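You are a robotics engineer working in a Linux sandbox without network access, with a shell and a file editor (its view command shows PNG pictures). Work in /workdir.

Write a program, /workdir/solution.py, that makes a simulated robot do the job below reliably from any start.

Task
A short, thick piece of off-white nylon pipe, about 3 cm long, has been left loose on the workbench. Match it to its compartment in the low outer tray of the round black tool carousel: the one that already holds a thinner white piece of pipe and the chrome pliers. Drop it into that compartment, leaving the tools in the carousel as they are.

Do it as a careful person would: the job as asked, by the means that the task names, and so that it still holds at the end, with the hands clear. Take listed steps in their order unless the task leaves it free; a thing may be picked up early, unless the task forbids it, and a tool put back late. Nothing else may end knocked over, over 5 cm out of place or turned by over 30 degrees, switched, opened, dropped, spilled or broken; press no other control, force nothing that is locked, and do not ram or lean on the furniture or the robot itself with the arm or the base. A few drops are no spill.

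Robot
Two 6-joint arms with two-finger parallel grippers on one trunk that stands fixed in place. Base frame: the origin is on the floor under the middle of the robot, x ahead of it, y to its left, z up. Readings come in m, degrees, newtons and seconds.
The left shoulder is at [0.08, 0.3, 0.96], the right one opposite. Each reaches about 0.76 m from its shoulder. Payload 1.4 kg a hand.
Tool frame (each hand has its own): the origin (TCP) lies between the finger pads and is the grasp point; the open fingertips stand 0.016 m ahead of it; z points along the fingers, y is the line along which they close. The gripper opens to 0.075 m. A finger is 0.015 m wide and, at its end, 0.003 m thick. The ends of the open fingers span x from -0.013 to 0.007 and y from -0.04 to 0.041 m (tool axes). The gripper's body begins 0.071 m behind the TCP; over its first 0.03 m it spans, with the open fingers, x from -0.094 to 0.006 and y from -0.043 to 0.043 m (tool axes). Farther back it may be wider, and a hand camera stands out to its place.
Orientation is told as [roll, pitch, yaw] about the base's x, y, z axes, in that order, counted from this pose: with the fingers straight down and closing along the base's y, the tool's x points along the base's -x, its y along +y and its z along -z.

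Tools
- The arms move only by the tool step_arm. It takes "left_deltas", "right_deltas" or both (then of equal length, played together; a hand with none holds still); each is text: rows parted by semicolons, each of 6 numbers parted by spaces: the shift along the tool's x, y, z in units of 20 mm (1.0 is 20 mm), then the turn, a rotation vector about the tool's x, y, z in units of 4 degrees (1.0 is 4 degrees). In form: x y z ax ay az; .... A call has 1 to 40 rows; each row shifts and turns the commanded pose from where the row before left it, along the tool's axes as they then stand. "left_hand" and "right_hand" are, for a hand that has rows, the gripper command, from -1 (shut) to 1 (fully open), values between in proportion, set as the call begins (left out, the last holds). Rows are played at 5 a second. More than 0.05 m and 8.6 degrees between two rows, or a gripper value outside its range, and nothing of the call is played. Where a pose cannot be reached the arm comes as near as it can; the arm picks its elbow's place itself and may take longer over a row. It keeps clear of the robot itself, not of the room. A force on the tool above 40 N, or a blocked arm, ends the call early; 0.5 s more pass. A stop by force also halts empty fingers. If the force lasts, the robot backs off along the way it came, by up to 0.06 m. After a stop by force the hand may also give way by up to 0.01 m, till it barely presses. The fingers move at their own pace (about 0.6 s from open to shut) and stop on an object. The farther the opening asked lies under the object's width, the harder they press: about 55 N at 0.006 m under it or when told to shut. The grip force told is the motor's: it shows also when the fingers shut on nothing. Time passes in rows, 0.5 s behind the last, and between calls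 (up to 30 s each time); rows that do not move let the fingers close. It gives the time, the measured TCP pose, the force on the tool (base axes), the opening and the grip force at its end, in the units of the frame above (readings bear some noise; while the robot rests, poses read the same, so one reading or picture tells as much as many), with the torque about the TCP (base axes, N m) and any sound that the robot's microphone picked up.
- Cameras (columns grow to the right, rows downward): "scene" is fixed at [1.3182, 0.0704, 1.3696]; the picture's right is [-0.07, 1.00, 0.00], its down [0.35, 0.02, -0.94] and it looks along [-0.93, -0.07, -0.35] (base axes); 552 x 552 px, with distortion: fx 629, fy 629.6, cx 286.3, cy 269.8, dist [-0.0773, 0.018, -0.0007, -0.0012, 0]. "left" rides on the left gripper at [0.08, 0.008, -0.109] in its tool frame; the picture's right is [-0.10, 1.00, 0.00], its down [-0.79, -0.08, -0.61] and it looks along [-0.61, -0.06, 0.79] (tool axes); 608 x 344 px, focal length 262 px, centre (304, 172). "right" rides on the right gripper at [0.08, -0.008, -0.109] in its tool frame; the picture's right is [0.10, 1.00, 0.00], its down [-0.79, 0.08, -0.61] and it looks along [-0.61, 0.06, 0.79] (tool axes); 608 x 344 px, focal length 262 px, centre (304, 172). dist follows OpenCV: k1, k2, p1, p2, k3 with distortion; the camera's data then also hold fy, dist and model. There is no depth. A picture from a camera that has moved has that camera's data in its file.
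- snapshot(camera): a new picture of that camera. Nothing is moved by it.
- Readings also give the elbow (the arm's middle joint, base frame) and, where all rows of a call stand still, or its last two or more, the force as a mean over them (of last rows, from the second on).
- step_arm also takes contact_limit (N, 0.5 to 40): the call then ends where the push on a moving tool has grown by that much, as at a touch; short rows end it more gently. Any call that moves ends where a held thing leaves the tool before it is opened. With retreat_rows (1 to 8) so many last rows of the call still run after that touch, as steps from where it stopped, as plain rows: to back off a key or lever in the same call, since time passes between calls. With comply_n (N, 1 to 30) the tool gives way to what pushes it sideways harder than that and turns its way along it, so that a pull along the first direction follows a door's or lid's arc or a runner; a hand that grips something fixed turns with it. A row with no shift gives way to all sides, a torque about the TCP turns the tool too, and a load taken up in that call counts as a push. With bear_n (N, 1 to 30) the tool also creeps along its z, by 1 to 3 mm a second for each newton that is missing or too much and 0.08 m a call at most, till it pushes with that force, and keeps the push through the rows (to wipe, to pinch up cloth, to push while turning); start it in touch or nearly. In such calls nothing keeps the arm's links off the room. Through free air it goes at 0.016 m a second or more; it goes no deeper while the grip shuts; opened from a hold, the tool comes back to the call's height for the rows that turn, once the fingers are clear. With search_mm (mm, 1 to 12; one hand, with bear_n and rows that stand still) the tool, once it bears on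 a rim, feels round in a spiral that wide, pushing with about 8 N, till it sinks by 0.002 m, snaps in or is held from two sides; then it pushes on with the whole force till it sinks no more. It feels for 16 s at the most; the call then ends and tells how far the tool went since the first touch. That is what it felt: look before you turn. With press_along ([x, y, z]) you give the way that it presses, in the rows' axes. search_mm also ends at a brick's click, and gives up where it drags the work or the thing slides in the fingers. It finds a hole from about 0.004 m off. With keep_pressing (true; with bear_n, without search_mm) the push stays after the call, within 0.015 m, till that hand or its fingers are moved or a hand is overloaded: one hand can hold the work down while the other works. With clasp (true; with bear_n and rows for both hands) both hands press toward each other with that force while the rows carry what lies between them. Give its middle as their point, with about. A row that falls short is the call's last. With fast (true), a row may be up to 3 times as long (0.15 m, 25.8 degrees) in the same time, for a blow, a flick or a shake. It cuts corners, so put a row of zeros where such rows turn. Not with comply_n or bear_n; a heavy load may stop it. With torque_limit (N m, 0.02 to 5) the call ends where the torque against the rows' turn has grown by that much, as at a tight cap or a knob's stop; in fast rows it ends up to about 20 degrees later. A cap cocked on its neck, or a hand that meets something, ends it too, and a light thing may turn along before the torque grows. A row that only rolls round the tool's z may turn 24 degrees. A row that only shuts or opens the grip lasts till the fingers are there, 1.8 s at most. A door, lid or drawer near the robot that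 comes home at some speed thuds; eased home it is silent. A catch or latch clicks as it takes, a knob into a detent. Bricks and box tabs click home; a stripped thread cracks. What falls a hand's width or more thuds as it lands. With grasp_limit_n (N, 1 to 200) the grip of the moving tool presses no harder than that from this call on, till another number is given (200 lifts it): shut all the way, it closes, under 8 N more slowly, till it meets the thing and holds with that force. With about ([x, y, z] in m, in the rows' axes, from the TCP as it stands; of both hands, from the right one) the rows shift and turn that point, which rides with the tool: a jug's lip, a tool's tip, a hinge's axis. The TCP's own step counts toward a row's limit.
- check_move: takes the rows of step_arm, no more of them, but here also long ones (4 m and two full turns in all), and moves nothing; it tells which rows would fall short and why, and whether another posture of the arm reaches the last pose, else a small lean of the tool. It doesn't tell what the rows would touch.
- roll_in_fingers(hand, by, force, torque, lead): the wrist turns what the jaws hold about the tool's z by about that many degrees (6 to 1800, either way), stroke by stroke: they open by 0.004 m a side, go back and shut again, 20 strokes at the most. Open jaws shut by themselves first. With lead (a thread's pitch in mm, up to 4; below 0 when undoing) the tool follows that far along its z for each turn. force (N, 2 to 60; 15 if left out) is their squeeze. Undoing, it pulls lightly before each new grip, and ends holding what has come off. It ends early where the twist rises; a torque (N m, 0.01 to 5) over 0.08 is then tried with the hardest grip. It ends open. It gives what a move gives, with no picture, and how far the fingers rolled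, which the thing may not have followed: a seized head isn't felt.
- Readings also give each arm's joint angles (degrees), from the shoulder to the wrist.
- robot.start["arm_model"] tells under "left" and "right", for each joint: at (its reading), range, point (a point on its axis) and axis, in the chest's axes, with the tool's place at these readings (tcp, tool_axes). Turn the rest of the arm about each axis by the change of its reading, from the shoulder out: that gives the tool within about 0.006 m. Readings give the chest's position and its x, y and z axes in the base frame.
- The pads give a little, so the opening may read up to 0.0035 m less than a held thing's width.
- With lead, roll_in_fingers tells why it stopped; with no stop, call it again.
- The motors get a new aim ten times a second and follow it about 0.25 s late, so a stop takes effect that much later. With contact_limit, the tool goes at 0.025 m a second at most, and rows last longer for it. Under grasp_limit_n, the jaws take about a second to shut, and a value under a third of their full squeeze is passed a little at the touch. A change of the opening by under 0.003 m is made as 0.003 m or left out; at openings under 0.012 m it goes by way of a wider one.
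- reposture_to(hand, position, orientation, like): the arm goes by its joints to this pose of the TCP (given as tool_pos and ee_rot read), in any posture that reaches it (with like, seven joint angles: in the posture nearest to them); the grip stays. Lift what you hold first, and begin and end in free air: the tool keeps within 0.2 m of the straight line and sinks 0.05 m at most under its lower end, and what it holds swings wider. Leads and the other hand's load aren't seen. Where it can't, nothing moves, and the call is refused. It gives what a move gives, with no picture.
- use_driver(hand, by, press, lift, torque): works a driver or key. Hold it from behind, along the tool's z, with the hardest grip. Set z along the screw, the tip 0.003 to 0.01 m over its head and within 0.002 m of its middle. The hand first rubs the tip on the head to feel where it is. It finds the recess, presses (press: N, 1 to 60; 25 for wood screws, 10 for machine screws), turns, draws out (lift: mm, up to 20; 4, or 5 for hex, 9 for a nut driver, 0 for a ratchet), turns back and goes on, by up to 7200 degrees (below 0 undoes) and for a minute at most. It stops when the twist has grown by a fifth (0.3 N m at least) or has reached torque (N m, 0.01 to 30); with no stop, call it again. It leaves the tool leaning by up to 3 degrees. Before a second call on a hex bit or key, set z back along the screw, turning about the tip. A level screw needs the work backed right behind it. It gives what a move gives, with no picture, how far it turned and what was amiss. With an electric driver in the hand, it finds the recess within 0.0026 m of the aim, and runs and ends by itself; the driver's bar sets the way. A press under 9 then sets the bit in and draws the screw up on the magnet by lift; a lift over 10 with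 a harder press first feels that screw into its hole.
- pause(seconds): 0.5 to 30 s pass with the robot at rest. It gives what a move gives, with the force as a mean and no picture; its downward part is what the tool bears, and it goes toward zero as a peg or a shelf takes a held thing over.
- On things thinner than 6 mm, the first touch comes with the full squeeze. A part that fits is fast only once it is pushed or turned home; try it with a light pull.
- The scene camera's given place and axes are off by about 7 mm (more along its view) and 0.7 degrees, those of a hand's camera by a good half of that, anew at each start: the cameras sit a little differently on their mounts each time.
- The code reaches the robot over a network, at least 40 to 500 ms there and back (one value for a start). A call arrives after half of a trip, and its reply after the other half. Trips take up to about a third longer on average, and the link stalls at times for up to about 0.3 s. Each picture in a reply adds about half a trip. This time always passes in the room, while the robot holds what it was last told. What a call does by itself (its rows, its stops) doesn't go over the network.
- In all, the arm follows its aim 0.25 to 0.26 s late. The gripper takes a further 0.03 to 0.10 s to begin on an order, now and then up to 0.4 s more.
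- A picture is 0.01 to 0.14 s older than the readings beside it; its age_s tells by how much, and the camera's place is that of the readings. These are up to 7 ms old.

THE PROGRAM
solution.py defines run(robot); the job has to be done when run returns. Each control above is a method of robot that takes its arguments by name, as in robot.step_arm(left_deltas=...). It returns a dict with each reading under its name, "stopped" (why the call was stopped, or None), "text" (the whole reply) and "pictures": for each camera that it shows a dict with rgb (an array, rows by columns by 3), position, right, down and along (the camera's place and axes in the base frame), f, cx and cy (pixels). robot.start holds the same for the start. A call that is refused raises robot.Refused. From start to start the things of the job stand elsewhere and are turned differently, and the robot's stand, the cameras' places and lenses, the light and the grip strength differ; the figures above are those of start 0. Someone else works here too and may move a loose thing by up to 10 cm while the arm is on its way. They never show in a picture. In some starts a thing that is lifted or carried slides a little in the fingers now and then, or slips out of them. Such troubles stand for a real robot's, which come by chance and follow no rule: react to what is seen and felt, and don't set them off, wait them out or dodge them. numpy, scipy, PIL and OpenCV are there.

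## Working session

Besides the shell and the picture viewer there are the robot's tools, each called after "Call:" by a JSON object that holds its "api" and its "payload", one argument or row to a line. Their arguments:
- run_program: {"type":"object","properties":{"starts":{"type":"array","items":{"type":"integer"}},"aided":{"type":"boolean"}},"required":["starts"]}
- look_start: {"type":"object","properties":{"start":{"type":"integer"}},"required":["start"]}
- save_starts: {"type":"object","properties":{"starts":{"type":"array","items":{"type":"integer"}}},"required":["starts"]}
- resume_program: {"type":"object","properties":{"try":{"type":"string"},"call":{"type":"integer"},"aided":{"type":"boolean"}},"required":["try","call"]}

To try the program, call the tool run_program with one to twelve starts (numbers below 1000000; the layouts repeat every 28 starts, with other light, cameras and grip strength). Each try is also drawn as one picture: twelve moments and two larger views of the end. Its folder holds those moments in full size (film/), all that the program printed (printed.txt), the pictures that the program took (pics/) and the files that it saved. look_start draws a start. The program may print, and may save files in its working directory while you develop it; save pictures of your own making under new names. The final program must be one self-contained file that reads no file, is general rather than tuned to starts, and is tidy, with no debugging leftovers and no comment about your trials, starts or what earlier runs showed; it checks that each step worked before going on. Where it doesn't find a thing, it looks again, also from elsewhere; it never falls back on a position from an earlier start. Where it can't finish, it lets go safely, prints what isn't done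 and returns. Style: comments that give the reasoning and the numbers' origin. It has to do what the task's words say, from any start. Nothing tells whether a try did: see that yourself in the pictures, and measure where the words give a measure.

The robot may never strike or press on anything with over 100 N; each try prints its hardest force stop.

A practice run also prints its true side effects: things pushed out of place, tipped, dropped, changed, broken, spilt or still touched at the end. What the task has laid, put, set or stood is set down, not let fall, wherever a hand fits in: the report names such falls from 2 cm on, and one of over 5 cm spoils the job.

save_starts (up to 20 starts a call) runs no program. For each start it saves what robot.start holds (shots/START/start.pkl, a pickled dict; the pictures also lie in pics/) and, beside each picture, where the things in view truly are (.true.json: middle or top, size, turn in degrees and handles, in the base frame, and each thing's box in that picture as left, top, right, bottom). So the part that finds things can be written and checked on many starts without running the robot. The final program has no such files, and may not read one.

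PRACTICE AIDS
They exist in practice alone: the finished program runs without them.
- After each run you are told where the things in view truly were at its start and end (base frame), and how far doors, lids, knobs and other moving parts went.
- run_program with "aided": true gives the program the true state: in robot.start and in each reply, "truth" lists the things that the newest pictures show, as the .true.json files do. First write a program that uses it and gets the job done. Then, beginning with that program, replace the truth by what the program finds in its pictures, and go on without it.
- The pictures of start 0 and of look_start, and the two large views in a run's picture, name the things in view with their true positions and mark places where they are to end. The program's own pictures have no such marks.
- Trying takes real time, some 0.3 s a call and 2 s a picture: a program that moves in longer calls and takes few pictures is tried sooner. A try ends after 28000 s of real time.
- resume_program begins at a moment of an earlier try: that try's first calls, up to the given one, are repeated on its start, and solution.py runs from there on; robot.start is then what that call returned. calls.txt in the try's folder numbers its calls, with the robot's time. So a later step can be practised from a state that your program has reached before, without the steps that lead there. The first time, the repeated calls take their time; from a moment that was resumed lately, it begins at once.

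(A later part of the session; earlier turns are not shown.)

Call:
{"api": "run_program", "payload": {
  "starts": [200,201,202,203,204,205,206,207,208,209]
}}

```text
start 200: the program ran to its end; ended at 80 s after 32 calls; force stops 0; side effects: none; picture: runs/015_start200/film.png
truly, at the start (base frame, m): thick nylon spacer middle [0.506, 0.059, 0.863], turned 65.0 degrees; carousel front pocket top [0.668, -0.057, 0.863], turned -145.0 degrees; vice jaw middle [0.43, -0.57, 0.92], slid to 0.0 (shut 0.0, open 0.08); deck hatch plate middle [0.75, -0.31, 0.853], turned -90.0 degrees; thin nylon spacer middle [0.643, -0.034, 0.875], turned -90.0 degrees; tray power lead middle [0.762, 0.355, 0.921], turned to 0.0 degrees (shut 0.0, open -25.0); brass nut middle [0.752, -0.446, 0.866], turned 2.0 degrees; steel parts dish middle [0.75, -0.48, 0.871], turned -90.0 degrees; chrome flat-nose pliers middle [0.663, -0.006, 0.939], turned -87.0 degrees; steel probe middle [0.685, -0.024, 0.947], turned 117.0 degrees; flat-nose pliers handle middle [0.671, -0.006, 0.937], turned to -0.0 degrees (shut 0.0, open 28.0); flux brush middle [0.728, 0.084, 0.969], turned 115.0 degrees; wooden dowel middle [0.735, 0.075, 0.962], turned 114.0 degrees; flat precision screwdriver middle [0.747, -0.076, 0.96], turned 115.0 degrees; small steel hex key middle [0.809, 0.217, 0.866], turned -54.0 degrees; round file middle [0.702, -0.005, 0.993], turned 115.0 degrees
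truly, at the end (base frame, m): thick nylon spacer middle [0.678, -0.066, 0.876], turned 68.0 degrees; carousel front pocket top [0.668, -0.057, 0.863], turned -145.0 degrees; vice screw bar middle [0.355, -0.57, 0.896], turned to 0.0 degrees (shut 0.0, open 200.0); vice jaw middle [0.43, -0.57, 0.92], slid to 0.0 (shut 0.0, open 0.08); tray power lead middle [0.762, 0.355, 0.921], turned to 0.0 degrees (shut 0.0, open -25.0)
truly, parts that move: vice jaw slides from 0 (shut) to 80 (open) mm: 0 at the start, 0 to 0 on the way, 0 at the end; tray power lead turns from 0 (shut) to -25 (open) degrees: 0 at the start, 0 to 0 on the way, 0 at the end; flat-nose pliers handle turns from 0 (shut) to 28 (open) degrees: -0 at the start, -0 to -0 on the way, -0 at the end; tool carousel turns from 0 (shut) to 360 (open) degrees: 0 at the start, 0 to 0 on the way, -0 at the end; vice screw bar turns from 0 (shut) to 200 (open) degrees: 0 at the start, 0 to 0 on the way, 0 at the end
Done: the thick pipe is in the compartment with the thin pipe and the pliers.

start 201: the program ran to its end; ended at 77 s after 33 calls; force stops 0; side effects: none; picture: runs/015_start201/film.png
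truly, at the start (base frame, m): thick nylon spacer middle [0.496, 0.047, 0.863], turned 136.0 degrees; carousel front pocket top [0.668, -0.107, 0.863], turned -145.0 degrees; thin nylon spacer middle [0.643, -0.084, 0.875], turned -90.0 degrees; chrome flat-nose pliers middle [0.663, -0.056, 0.939], turned -87.0 degrees; steel probe middle [0.685, -0.074, 0.947], turned 117.0 degrees; flat-nose pliers handle middle [0.671, -0.056, 0.937], turned to -0.0 degrees (shut 0.0, open 28.0); flat precision screwdriver middle [0.747, -0.126, 0.96], turned 115.0 degrees; wedge gauge middle [0.669, -0.003, 0.882], turned -65.0 degrees; round file middle [0.702, -0.055, 0.993], turned 115.0 degrees; steel parts dish middle [0.75, -0.53, 0.871], turned -90.0 degrees; flux brush middle [0.728, 0.034, 0.969], turned 115.0 degrees; tool carousel middle [0.75, -0.05, 0.894], turned to 0.0 degrees (shut 0.0, open 360.0); wooden dowel middle [0.735, 0.025, 0.962], turned 114.0 degrees
truly, at the end (base frame, m): thick nylon spacer middle [0.677, -0.116, 0.876], turned 139.0 degrees; carousel front pocket top [0.668, -0.107, 0.863], turned -145.0 degrees; vice screw bar middle [0.355, -0.62, 0.896], turned to 0.0 degrees (shut 0.0, open 200.0); vice jaw middle [0.43, -0.62, 0.92], slid to 0.0 (shut 0.0, open 0.08)
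truly, parts that move: flat-nose pliers handle turns from 0 (shut) to 28 (open) degrees: -0 at the start, -0 to -0 on the way, -0 at the end; tool carousel turns from 0 (shut) to 360 (open) degrees: 0 at the start, 0 to 0 on the way, -0 at the end; tray power lead turns from 0 (shut) to -25 (open) degrees: 0 at the start, 0 to 0 on the way, 0 at the end; vice screw bar turns from 0 (shut) to 200 (open) degrees: 0 at the start, 0 to 0 on the way, 0 at the end; vice jaw slides from 0 (shut) to 80 (open) mm: 0 at the start, 0 to 0 on the way, 0 at the end
Done: the thick pipe is in the compartment with the thin pipe and the pliers.

start 202: the program ran to its end; ended at 85 s after 41 calls; force stops 0; side effects: none; picture: runs/015_start202/film.png
truly, at the start (base frame, m): thick nylon spacer middle [0.508, 0.028, 0.863], turned 14.0 degrees; chrome flat-nose pliers middle [0.613, -0.106, 0.939], turned -87.0 degrees; flat-nose pliers handle middle [0.621, -0.106, 0.937], turned to -0.0 degrees (shut 0.0, open 28.0); steel probe middle [0.635, -0.124, 0.947], turned 117.0 degrees; tray power lead middle [0.712, 0.255, 0.921], turned to 0.0 degrees (shut 0.0, open -25.0); deck hatch plate middle [0.7, -0.41, 0.853], turned -90.0 degrees; flat precision screwdriver middle [0.697, -0.176, 0.96], turned 115.0 degrees; round file middle [0.652, -0.105, 0.993], turned 115.0 degrees; wedge gauge middle [0.619, -0.053, 0.882], turned -65.0 degrees; tool carousel middle [0.7, -0.1, 0.894], turned to 0.0 degrees (shut 0.0, open 360.0); hull end cap middle [0.685, 0.55, 0.858], turned -90.0 degrees; notched glue spreader middle [0.667, 0.016, 0.899], turned -163.0 degrees; cross precision screwdriver middle [0.755, -0.153, 0.96], turned 116.0 degrees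; detail brush middle [0.682, -0.054, 0.997], turned 115.0 degrees; thin hex key middle [0.772, 0.173, 0.851], turned -90.0 degrees; submarine drive tray middle [0.793, 0.362, 0.912], turned -90.0 degrees
truly, at the end (base frame, m): thick nylon spacer middle [0.627, -0.166, 0.876], turned 11.0 degrees; carousel front pocket top [0.618, -0.157, 0.863], turned -145.0 degrees; vice jaw middle [0.38, -0.67, 0.92], slid to 0.0 (shut 0.0, open 0.08); chrome flat-nose pliers middle [0.613, -0.106, 0.939], turned -87.0 degrees; steel probe middle [0.635, -0.124, 0.947], turned 117.0 degrees; deck hatch plate middle [0.7, -0.41, 0.853], turned -90.0 degrees; flat-nose pliers handle middle [0.621, -0.106, 0.937], turned to -0.0 degrees (shut 0.0, open 28.0); tray power lead middle [0.712, 0.255, 0.921], turned to 0.0 degrees (shut 0.0, open -25.0); hull end cap middle [0.685, 0.55, 0.858], turned -90.0 degrees; round file middle [0.652, -0.105, 0.993], turned 115.0 degrees; flat precision screwdriver middle [0.697, -0.176, 0.96], turned 115.0 degrees; rudder servo wheel middle [0.758, 0.293, 0.954], turned to 0.0 degrees (shut 0.0, open 45.0)
truly, parts that move: flat-nose pliers handle turns from 0 (shut) to 28 (open) degrees: -0 at the start, -0 to -0 on the way, -0 at the end; tray power lead turns from 0 (shut) to -25 (open) degrees: 0 at the start, 0 to 0 on the way, 0 at the end; tool carousel turns from 0 (shut) to 360 (open) degrees: 0 at the start, 0 to 0 on the way, 0 at the end; vice jaw slides from 0 (shut) to 80 (open) mm: 0 at the start, 0 to 0 on the way, 0 at the end; rudder servo wheel turns from 0 (shut) to 45 (open) degrees: 0 at the start, 0 to 0 on the way, 0 at the end
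Trying again: the pipe is no longer under the hand.
Done: the thick pipe is in the compartment with the thin pipe and the pliers.

start 203: the program ran to its end; ended at 77 s after 35 calls; force stops 0; side effects: none; picture: runs/015_start203/film.png
truly, at the start (base frame, m): thick nylon spacer middle [0.514, 0.04, 0.863], turned 32.0 degrees; carousel front pocket top [0.668, -0.107, 0.863], turned -145.0 degrees; thin nylon spacer middle [0.643, -0.084, 0.875], turned -90.0 degrees; chrome flat-nose pliers middle [0.663, -0.056, 0.939], turned -87.0 degrees; steel probe middle [0.685, -0.074, 0.947], turned 117.0 degrees; flat-nose pliers handle middle [0.671, -0.056, 0.937], turned to -0.0 degrees (shut 0.0, open 28.0); flat precision screwdriver middle [0.747, -0.126, 0.96], turned 115.0 degrees; round file middle [0.702, -0.055, 0.993], turned 115.0 degrees; steel parts dish middle [0.75, -0.53, 0.871], turned -90.0 degrees; flux brush middle [0.728, 0.034, 0.969], turned 115.0 degrees; tool carousel middle [0.75, -0.05, 0.894], turned to 0.0 degrees (shut 0.0, open 360.0); wooden dowel middle [0.735, 0.025, 0.962], turned 114.0 degrees
truly, at the end (base frame, m): thick nylon spacer middle [0.68, -0.115, 0.876], turned 41.0 degrees; carousel front pocket top [0.668, -0.107, 0.863], turned -145.0 degrees; vice screw bar middle [0.355, -0.62, 0.896], turned to 0.0 degrees (shut 0.0, open 200.0); vice jaw middle [0.43, -0.62, 0.92], slid to 0.0 (shut 0.0, open 0.08)
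truly, parts that move: flat-nose pliers handle turns from 0 (shut) to 28 (open) degrees: -0 at the start, -0 to -0 on the way, -0 at the end; tool carousel turns from 0 (shut) to 360 (open) degrees: 0 at the start, 0 to 0 on the way, 0 at the end; tray power lead turns from 0 (shut) to -25 (open) degrees: 0 at the start, 0 to 0 on the way, 0 at the end; vice screw bar turns from 0 (shut) to 200 (open) degrees: 0 at the start, 0 to 0 on the way, 0 at the end; vice jaw slides from 0 (shut) to 80 (open) mm: 0 at the start, 0 to 0 on the way, 0 at the end
Done: the thick pipe is in the compartment with the thin pipe and the pliers.

start 204: the program ran to its end; ended at 71 s after 34 calls; force stops 0; side effects: none; picture: runs/015_start204/film.png
truly, at the start (base frame, m): thick nylon spacer middle [0.589, -0.055, 0.863], turned -87.0 degrees; carousel front pocket top [0.668, -0.157, 0.863], turned -145.0 degrees; thin nylon spacer middle [0.643, -0.134, 0.875], turned -90.0 degrees; chrome flat-nose pliers middle [0.663, -0.106, 0.939], turned -87.0 degrees; flat-nose pliers handle middle [0.671, -0.106, 0.937], turned to -0.0 degrees (shut 0.0, open 28.0); steel probe middle [0.685, -0.124, 0.947], turned 117.0 degrees; round file middle [0.702, -0.105, 0.993], turned 115.0 degrees; flat precision screwdriver middle [0.747, -0.176, 0.96], turned 115.0 degrees; tool carousel middle [0.75, -0.1, 0.894], turned to 0.0 degrees (shut 0.0, open 360.0); hull end cap middle [0.735, 0.55, 0.858], turned -90.0 degrees; notched glue spreader middle [0.717, 0.016, 0.899], turned -163.0 degrees; detail brush middle [0.732, -0.054, 0.997], turned 115.0 degrees; cross precision screwdriver middle [0.805, -0.153, 0.96], turned 116.0 degrees; wooden dowel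 middle [0.735, -0.025, 0.962], turned 114.0 degrees; flux brush middle [0.728, -0.016, 0.969], turned 115.0 degrees; steel parts dish middle [0.75, -0.58, 0.871], turned -90.0 degrees
truly, at the end (base frame, m): thick nylon spacer middle [0.677, -0.169, 0.876], turned -61.0 degrees; carousel front pocket top [0.668, -0.157, 0.863], turned -145.0 degrees; vice screw bar middle [0.355, -0.67, 0.896], turned to 0.0 degrees (shut 0.0, open 200.0); vice jaw middle [0.43, -0.67, 0.92], slid to 0.0 (shut 0.0, open 0.08); thin nylon spacer middle [0.643, -0.134, 0.875], turned -90.0 degrees; chrome flat-nose pliers middle [0.663, -0.106, 0.939], turned -87.0 degrees; steel probe middle [0.686, -0.124, 0.947], turned 117.0 degrees; flat-nose pliers handle middle [0.671, -0.106, 0.937], turned to -0.0 degrees (shut 0.0, open 28.0)
truly, parts that move: flat-nose pliers handle turns from 0 (shut) to 28 (open) degrees: -0 at the start, -0 to -0 on the way, -0 at the end; tool carousel turns from 0 (shut) to 360 (open) degrees: 0 at the start, 0 to 0 on the way, -0 at the end; vice screw bar turns from 0 (shut) to 200 (open) degrees: 0 at the start, 0 to 0 on the way, 0 at the end; vice jaw slides from 0 (shut) to 80 (open) mm: 0 at the start, 0 to 0 on the way, 0 at the end
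Done: the thick pipe is in the compartment with the thin pipe and the pliers.

start 205: the program ran to its end; ended at 74 s after 33 calls; force stops 0; side effects: none; picture: runs/015_start205/film.png
truly, at the start (base frame, m): thick nylon spacer middle [0.54, 0.108, 0.863], turned 41.0 degrees; carousel front pocket top [0.618, -0.107, 0.863], turned -145.0 degrees; deck hatch plate middle [0.7, -0.36, 0.853], turned -90.0 degrees; tray power lead middle [0.712, 0.305, 0.921], turned to 0.0 degrees (shut 0.0, open -25.0); chrome flat-nose pliers middle [0.613, -0.056, 0.939], turned -87.0 degrees; steel probe middle [0.635, -0.074, 0.947], turned 117.0 degrees; flat-nose pliers handle middle [0.621, -0.056, 0.937], turned to -0.0 degrees (shut 0.0, open 28.0); flat precision screwdriver middle [0.697, -0.126, 0.96], turned 115.0 degrees; notched glue spreader middle [0.667, 0.066, 0.899], turned -163.0 degrees; round file middle [0.652, -0.055, 0.993], turned 115.0 degrees; wedge gauge middle [0.619, -0.003, 0.882], turned -65.0 degrees; steel parts dish middle [0.7, -0.53, 0.871], turned -90.0 degrees; thin hex key middle [0.772, 0.223, 0.851], turned -90.0 degrees; tool carousel middle [0.7, -0.05, 0.894], turned to 0.0 degrees (shut 0.0, open 360.0); mini tube cutter middle [0.692, 0.042, 0.875], turned -65.0 degrees; small steel hex key middle [0.759, 0.167, 0.866], turned -54.0 degrees
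truly, at the end (base frame, m): thick nylon spacer middle [0.628, -0.117, 0.876], turned 43.0 degrees; carousel front pocket top [0.618, -0.107, 0.863], turned -145.0 degrees; vice jaw middle [0.38, -0.62, 0.92], slid to 0.0 (shut 0.0, open 0.08); tray power lead middle [0.712, 0.305, 0.921], turned to 0.0 degrees (shut 0.0, open -25.0); deck hatch plate middle [0.7, -0.36, 0.853], turned -90.0 degrees; steel parts dish middle [0.7, -0.53, 0.871], turned -90.0 degrees; rudder servo wheel middle [0.758, 0.343, 0.954], turned to 0.0 degrees (shut 0.0, open 45.0); steel probe middle [0.635, -0.074, 0.947], turned 117.0 degrees; chrome flat-nose pliers middle [0.613, -0.056, 0.939], turned -87.0 degrees; flat-nose pliers handle middle [0.621, -0.056, 0.937], turned to -0.0 degrees (shut 0.0, open 28.0)
truly, parts that move: tray power lead turns from 0 (shut) to -25 (open) degrees: 0 at the start, 0 to 0 on the way, 0 at the end; flat-nose pliers handle turns from 0 (shut) to 28 (open) degrees: -0 at the start, -0 to -0 on the way, -0 at the end; tool carousel turns from 0 (shut) to 360 (open) degrees: 0 at the start, 0 to 0 on the way, 0 at the end; rudder servo wheel turns from 0 (shut) to 45 (open) degrees: 0 at the start, 0 to 0 on the way, 0 at the end; vice jaw slides from 0 (shut) to 80 (open) mm: 0 at the start, 0 to 0 on the way, 0 at the end
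Done: the thick pipe is in the compartment with the thin pipe and the pliers.

start 206: the program ran to its end; ended at 69 s after 32 calls; force stops 0; side effects: none; picture: runs/015_start206/film.png
truly, at the start (base frame, m): thick nylon spacer middle [0.418, -0.02, 0.863], turned -39.0 degrees; chrome flat-nose pliers middle [0.563, -0.106, 0.939], turned -87.0 degrees; steel probe middle [0.585, -0.124, 0.947], turned 117.0 degrees; flat-nose pliers handle middle [0.571, -0.106, 0.937], turned to -0.0 degrees (shut 0.0, open 28.0); tray power lead middle [0.662, 0.255, 0.921], turned to 0.0 degrees (shut 0.0, open -25.0); deck hatch plate middle [0.65, -0.41, 0.853], turned -90.0 degrees; flat precision screwdriver middle [0.647, -0.176, 0.96], turned 115.0 degrees; round file middle [0.602, -0.105, 0.993], turned 115.0 degrees; wedge gauge middle [0.569, -0.053, 0.882], turned -65.0 degrees; rudder servo wheel middle [0.708, 0.293, 0.954], turned to 0.0 degrees (shut 0.0, open 45.0); tool carousel middle [0.65, -0.1, 0.894], turned to 0.0 degrees (shut 0.0, open 360.0); cross precision screwdriver middle [0.705, -0.153, 0.96], turned 116.0 degrees; hull end cap middle [0.635, 0.55, 0.858], turned -90.0 degrees; submarine drive tray middle [0.743, 0.362, 0.912], turned -90.0 degrees; detail brush middle [0.632, -0.054, 0.997], turned 115.0 degrees; thin hex key middle [0.722, 0.173, 0.851], turned -90.0 degrees
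truly, at the end (base frame, m): thick nylon spacer middle [0.578, -0.168, 0.876], turned -35.0 degrees; carousel front pocket top [0.568, -0.157, 0.863], turned -145.0 degrees; steel probe middle [0.585, -0.124, 0.947], turned 117.0 degrees; deck hatch plate middle [0.65, -0.41, 0.853], turned -90.0 degrees; chrome flat-nose pliers middle [0.563, -0.106, 0.939], turned -87.0 degrees; tray power lead middle [0.662, 0.255, 0.921], turned to 0.0 degrees (shut 0.0, open -25.0); flat-nose pliers handle middle [0.571, -0.106, 0.937], turned to -0.0 degrees (shut 0.0, open 28.0); hull end cap middle [0.635, 0.55, 0.858], turned -90.0 degrees; round file middle [0.602, -0.105, 0.993], turned 115.0 degrees; flat precision screwdriver middle [0.647, -0.176, 0.96], turned 115.0 degrees; rudder servo wheel middle [0.708, 0.293, 0.954], turned to 0.0 degrees (shut 0.0, open 45.0); steel parts dish middle [0.65, -0.58, 0.871], turned -90.0 degrees; plane servo wheel middle [0.732, 0.307, 0.953], turned to -0.0 degrees (shut 0.0, open 45.0); rudder push rod middle [0.746, 0.434, 0.959], slid to -0.0 (shut 0.0, open 0.007); submarine drive tray middle [0.743, 0.362, 0.912], turned -90.0 degrees; wedge gauge middle [0.569, -0.053, 0.882], turned -65.0 degrees
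truly, parts that move: flat-nose pliers handle turns from 0 (shut) to 28 (open) degrees: -0 at the start, -0 to -0 on the way, -0 at the end; tray power lead turns from 0 (shut) to -25 (open) degrees: 0 at the start, 0 to 0 on the way, 0 at the end; rudder servo wheel turns from 0 (shut) to 45 (open) degrees: 0 at the start, 0 to 0 on the way, 0 at the end; tool carousel turns from 0 (shut) to 360 (open) degrees: 0 at the start, 0 to 0 on the way, -0 at the end; plane servo wheel turns from 0 (shut) to 45 (open) degrees: -0 at the start, -0 to -0 on the way, -0 at the end; rudder push rod slides from 0 (shut) to 7 (open) mm: -0 at the start, -0 to -0 on the way, -0 at the end
Done: the thick pipe is in the compartment with the thin pipe and the pliers.

start 207: the program ran to its end; ended at 114 s after 46 calls; force stops 0; side effects: none; picture: runs/015_start207/film.png
truly, at the start (base frame, m): thick nylon spacer middle [0.461, -0.022, 0.863], turned -130.0 degrees; carousel front pocket top [0.568, -0.157, 0.863], turned -145.0 degrees; thin nylon spacer middle [0.543, -0.134, 0.875], turned -90.0 degrees; chrome flat-nose pliers middle [0.563, -0.106, 0.939], turned -87.0 degrees; flat-nose pliers handle middle [0.571, -0.106, 0.937], turned to -0.0 degrees (shut 0.0, open 28.0); tray power lead middle [0.662, 0.255, 0.921], turned to 0.0 degrees (shut 0.0, open -25.0); wedge gauge middle [0.569, -0.053, 0.882], turned -65.0 degrees; rudder servo wheel middle [0.708, 0.293, 0.954], turned to 0.0 degrees (shut 0.0, open 45.0); tool carousel middle [0.65, -0.1, 0.894], turned to 0.0 degrees (shut 0.0, open 360.0); plane servo wheel middle [0.732, 0.307, 0.953], turned to -0.0 degrees (shut 0.0, open 45.0); hull end cap middle [0.635, 0.55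, 0.858], turned -90.0 degrees; submarine drive tray middle [0.743, 0.362, 0.912], turned -90.0 degrees; notched glue spreader middle [0.617, 0.016, 0.899], turned -163.0 degrees; detail brush middle [0.632, -0.054, 0.997], turned 115.0 degrees; small steel hex key middle [0.709, 0.117, 0.866], turned -54.0 degrees; medium steel hex key middle [0.713, 0.116, 0.867], turned -54.0 degrees
truly, at the end (base frame, m): thick nylon spacer middle [0.577, -0.167, 0.876], turned -131.0 degrees; carousel front pocket top [0.568, -0.157, 0.863], turned -145.0 degrees; vice jaw middle [0.33, -0.67, 0.92], slid to 0.0 (shut 0.0, open 0.08); vice screw bar middle [0.255, -0.67, 0.896], turned to 0.0 degrees (shut 0.0, open 200.0); deck hatch plate middle [0.65, -0.41, 0.853], turned -90.0 degrees; chrome flat-nose pliers middle [0.563, -0.106, 0.939], turned -87.0 degrees; tray power lead middle [0.662, 0.255, 0.921], turned to 0.0 degrees (shut 0.0, open -25.0); flat-nose pliers handle middle [0.571, -0.106, 0.937], turned to -0.0 degrees (shut 0.0, open 28.0); hull end cap middle [0.635, 0.55, 0.858], turned -90.0 degrees; round file middle [0.602, -0.105, 0.993], turned 115.0 degrees; rudder servo wheel middle [0.708, 0.293, 0.954], turned to 0.0 degrees (shut 0.0, open 45.0); steel parts dish middle [0.65, -0.58, 0.871], turned -90.0 degrees; plane servo wheel middle [0.732, 0.307, 0.953], turned to -0.0 degrees (shut 0.0, open 45.0); rudder push rod middle [0.746, 0.434, 0.959], slid to -0.0 (shut 0.0, open 0.007); submarine drive tray middle [0.743, 0.362, 0.912], turned -90.0 degrees; wedge gauge middle [0.569, -0.053, 0.882], turned -65.0 degrees
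truly, parts that move: flat-nose pliers handle turns from 0 (shut) to 28 (open) degrees: -0 at the start, -0 to -0 on the way, -0 at the end; tray power lead turns from 0 (shut) to -25 (open) degrees: 0 at the start, 0 to 0 on the way, 0 at the end; rudder servo wheel turns from 0 (shut) to 45 (open) degrees: 0 at the start, 0 to 0 on the way, 0 at the end; tool carousel turns from 0 (shut) to 360 (open) degrees: 0 at the start, 0 to 0 on the way, 0 at the end; plane servo wheel turns from 0 (shut) to 45 (open) degrees: -0 at the start, -0 to -0 on the way, -0 at the end; rudder push rod slides from 0 (shut) to 7 (open) mm: -0 at the start, -0 to -0 on the way, -0 at the end; vice jaw slides from 0 (shut) to 80 (open) mm: 0 at the start, 0 to 0 on the way, 0 at the end; vice screw bar turns from 0 (shut) to 200 (open) degrees: 0 at the start, 0 to 0 on the way, 0 at the end
Trying again: the pipe is no longer under the hand.
Done: the thick pipe is in the compartment with the thin pipe and the pliers.

start 208: the program ran to its end; ended at 123 s after 51 calls; force stops 0; side effects: none; picture: runs/015_start208/film.png
truly, at the start (base frame, m): thick nylon spacer middle [0.523, 0.114, 0.863], turned -59.0 degrees; carousel front pocket top [0.618, -0.057, 0.863], turned -145.0 degrees; deck hatch plate middle [0.7, -0.31, 0.853], turned -90.0 degrees; notched glue spreader middle [0.667, 0.116, 0.899], turned -163.0 degrees; thin nylon spacer middle [0.593, -0.034, 0.875], turned -90.0 degrees; steel parts dish middle [0.7, -0.48, 0.871], turned -90.0 degrees; flux brush middle [0.678, 0.084, 0.969], turned 115.0 degrees; steel probe middle [0.635, -0.024, 0.947], turned 117.0 degrees; chrome flat-nose pliers middle [0.613, -0.006, 0.939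], turned -87.0 degrees; wooden dowel middle [0.685, 0.075, 0.962], turned 114.0 degrees; flat-nose pliers handle middle [0.621, -0.006, 0.937], turned to -0.0 degrees (shut 0.0, open 28.0); small steel hex key middle [0.759, 0.217, 0.866], turned -54.0 degrees; flat precision screwdriver middle [0.697, -0.076, 0.96], turned 115.0 degrees; medium steel hex key middle [0.763, 0.216, 0.867], turned -54.0 degrees; steel scriber middle [0.713, 0.083, 0.961], turned 114.0 degrees; large steel hex key middle [0.768, 0.214, 0.865], turned -54.0 degrees
truly, at the end (base frame, m): thick nylon spacer middle [0.625, -0.069, 0.876], turned -68.0 degrees; carousel front pocket top [0.618, -0.057, 0.863], turned -145.0 degrees; vice jaw middle [0.38, -0.57, 0.92], slid to 0.0 (shut 0.0, open 0.08); deck hatch plate middle [0.7, -0.31, 0.853], turned -90.0 degrees; steel parts dish middle [0.7, -0.48, 0.871], turned -90.0 degrees; notched glue spreader middle [0.667, 0.116, 0.899], turned -163.0 degrees
truly, parts that move: flat-nose pliers handle turns from 0 (shut) to 28 (open) degrees: -0 at the start, -0 to -0 on the way, -0 at the end; tray power lead turns from 0 (shut) to -25 (open) degrees: 0 at the start, 0 to 0 on the way, 0 at the end; tool carousel turns from 0 (shut) to 360 (open) degrees: 0 at the start, 0 to 0 on the way, 0 at the end; rudder servo wheel turns from 0 (shut) to 45 (open) degrees: 0 at the start, 0 to 0 on the way, 0 at the end; vice jaw slides from 0 (shut) to 80 (open) mm: 0 at the start, 0 to 0 on the way, 0 at the end
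Done: the thick pipe is in the compartment with the thin pipe and the pliers.

start 209: the program ran to its end; ended at 81 s after 34 calls; force stops 0; side effects: none; picture: runs/015_start209/film.png
truly, at the start (base frame, m): thick nylon spacer middle [0.444, 0.163, 0.863], turned 11.0 degrees; carousel front pocket top [0.568, -0.107, 0.863], turned -145.0 degrees; thin nylon spacer middle [0.543, -0.084, 0.875], turned -90.0 degrees; tray power lead middle [0.662, 0.305, 0.921], turned to 0.0 degrees (shut 0.0, open -25.0); steel probe middle [0.585, -0.074, 0.947], turned 117.0 degrees; chrome flat-nose pliers middle [0.563, -0.056, 0.939], turned -87.0 degrees; flat-nose pliers handle middle [0.571, -0.056, 0.937], turned to -0.0 degrees (shut 0.0, open 28.0); flat precision screwdriver middle [0.647, -0.126, 0.96], turned 115.0 degrees; rudder servo wheel middle [0.708, 0.343, 0.954], turned to 0.0 degrees (shut 0.0, open 45.0); round file middle [0.602, -0.055, 0.993], turned 115.0 degrees; thin hex key middle [0.722, 0.223, 0.851], turned -90.0 degrees; steel parts dish middle [0.65, -0.53, 0.871], turned -90.0 degrees; wedge gauge middle [0.569, -0.003, 0.882], turned -65.0 degrees; plane servo wheel middle [0.732, 0.357, 0.953], turned to -0.0 degrees (shut 0.0, open 45.0); small steel hex key middle [0.709, 0.167, 0.866], turned -54.0 degrees; mini tube cutter middle [0.642, 0.042, 0.875], turned -65.0 degrees
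truly, at the end (base frame, m): thick nylon spacer middle [0.577, -0.117, 0.876], turned 3.0 degrees; carousel front pocket top [0.568, -0.107, 0.863], turned -145.0 degrees; vice jaw middle [0.33, -0.62, 0.92], slid to 0.0 (shut 0.0, open 0.08); tray power lead middle [0.662, 0.305, 0.921], turned to 0.0 degrees (shut 0.0, open -25.0); deck hatch plate middle [0.65, -0.36, 0.853], turned -90.0 degrees; rudder servo wheel middle [0.708, 0.343, 0.954], turned to 0.0 degrees (shut 0.0, open 45.0); steel parts dish middle [0.65, -0.53, 0.871], turned -90.0 degrees; thin nylon spacer middle [0.543, -0.084, 0.875], turned -90.0 degrees; steel probe middle [0.585, -0.074, 0.947], turned 117.0 degrees; chrome flat-nose pliers middle [0.563, -0.056, 0.939], turned -87.0 degrees; plane servo wheel middle [0.732, 0.357, 0.953], turned to -0.0 degrees (shut 0.0, open 45.0); hull end cap middle [0.635, 0.6, 0.858], turned -90.0 degrees; flat-nose pliers handle middle [0.571, -0.056, 0.937], turned to -0.0 degrees (shut 0.0, open 28.0); flat precision screwdriver middle [0.647, -0.126, 0.96], turned 115.0 degrees; round file middle [0.602, -0.055, 0.993], turned 115.0 degrees; rudder push rod middle [0.746, 0.484, 0.959], slid to -0.0 (shut 0.0, open 0.007)
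truly, parts that move: tray power lead turns from 0 (shut) to -25 (open) degrees: 0 at the start, 0 to 0 on the way, 0 at the end; flat-nose pliers handle turns from 0 (shut) to 28 (open) degrees: -0 at the start, -0 to -0 on the way, -0 at the end; rudder servo wheel turns from 0 (shut) to 45 (open) degrees: 0 at the start, 0 to 0 on the way, 0 at the end; plane servo wheel turns from 0 (shut) to 45 (open) degrees: -0 at the start, -0 to -0 on the way, -0 at the end; tool carousel turns from 0 (shut) to 360 (open) degrees: 0 at the start, 0 to 0 on the way, 0 at the end; rudder push rod slides from 0 (shut) to 7 (open) mm: -0 at the start, -0 to -0 on the way, -0 at the end; vice jaw slides from 0 (shut) to 80 (open) mm: 0 at the start, 0 to 0 on the way, 0 at the end
Done: the thick pipe is in the compartment with the thin pipe and the pliers.
```

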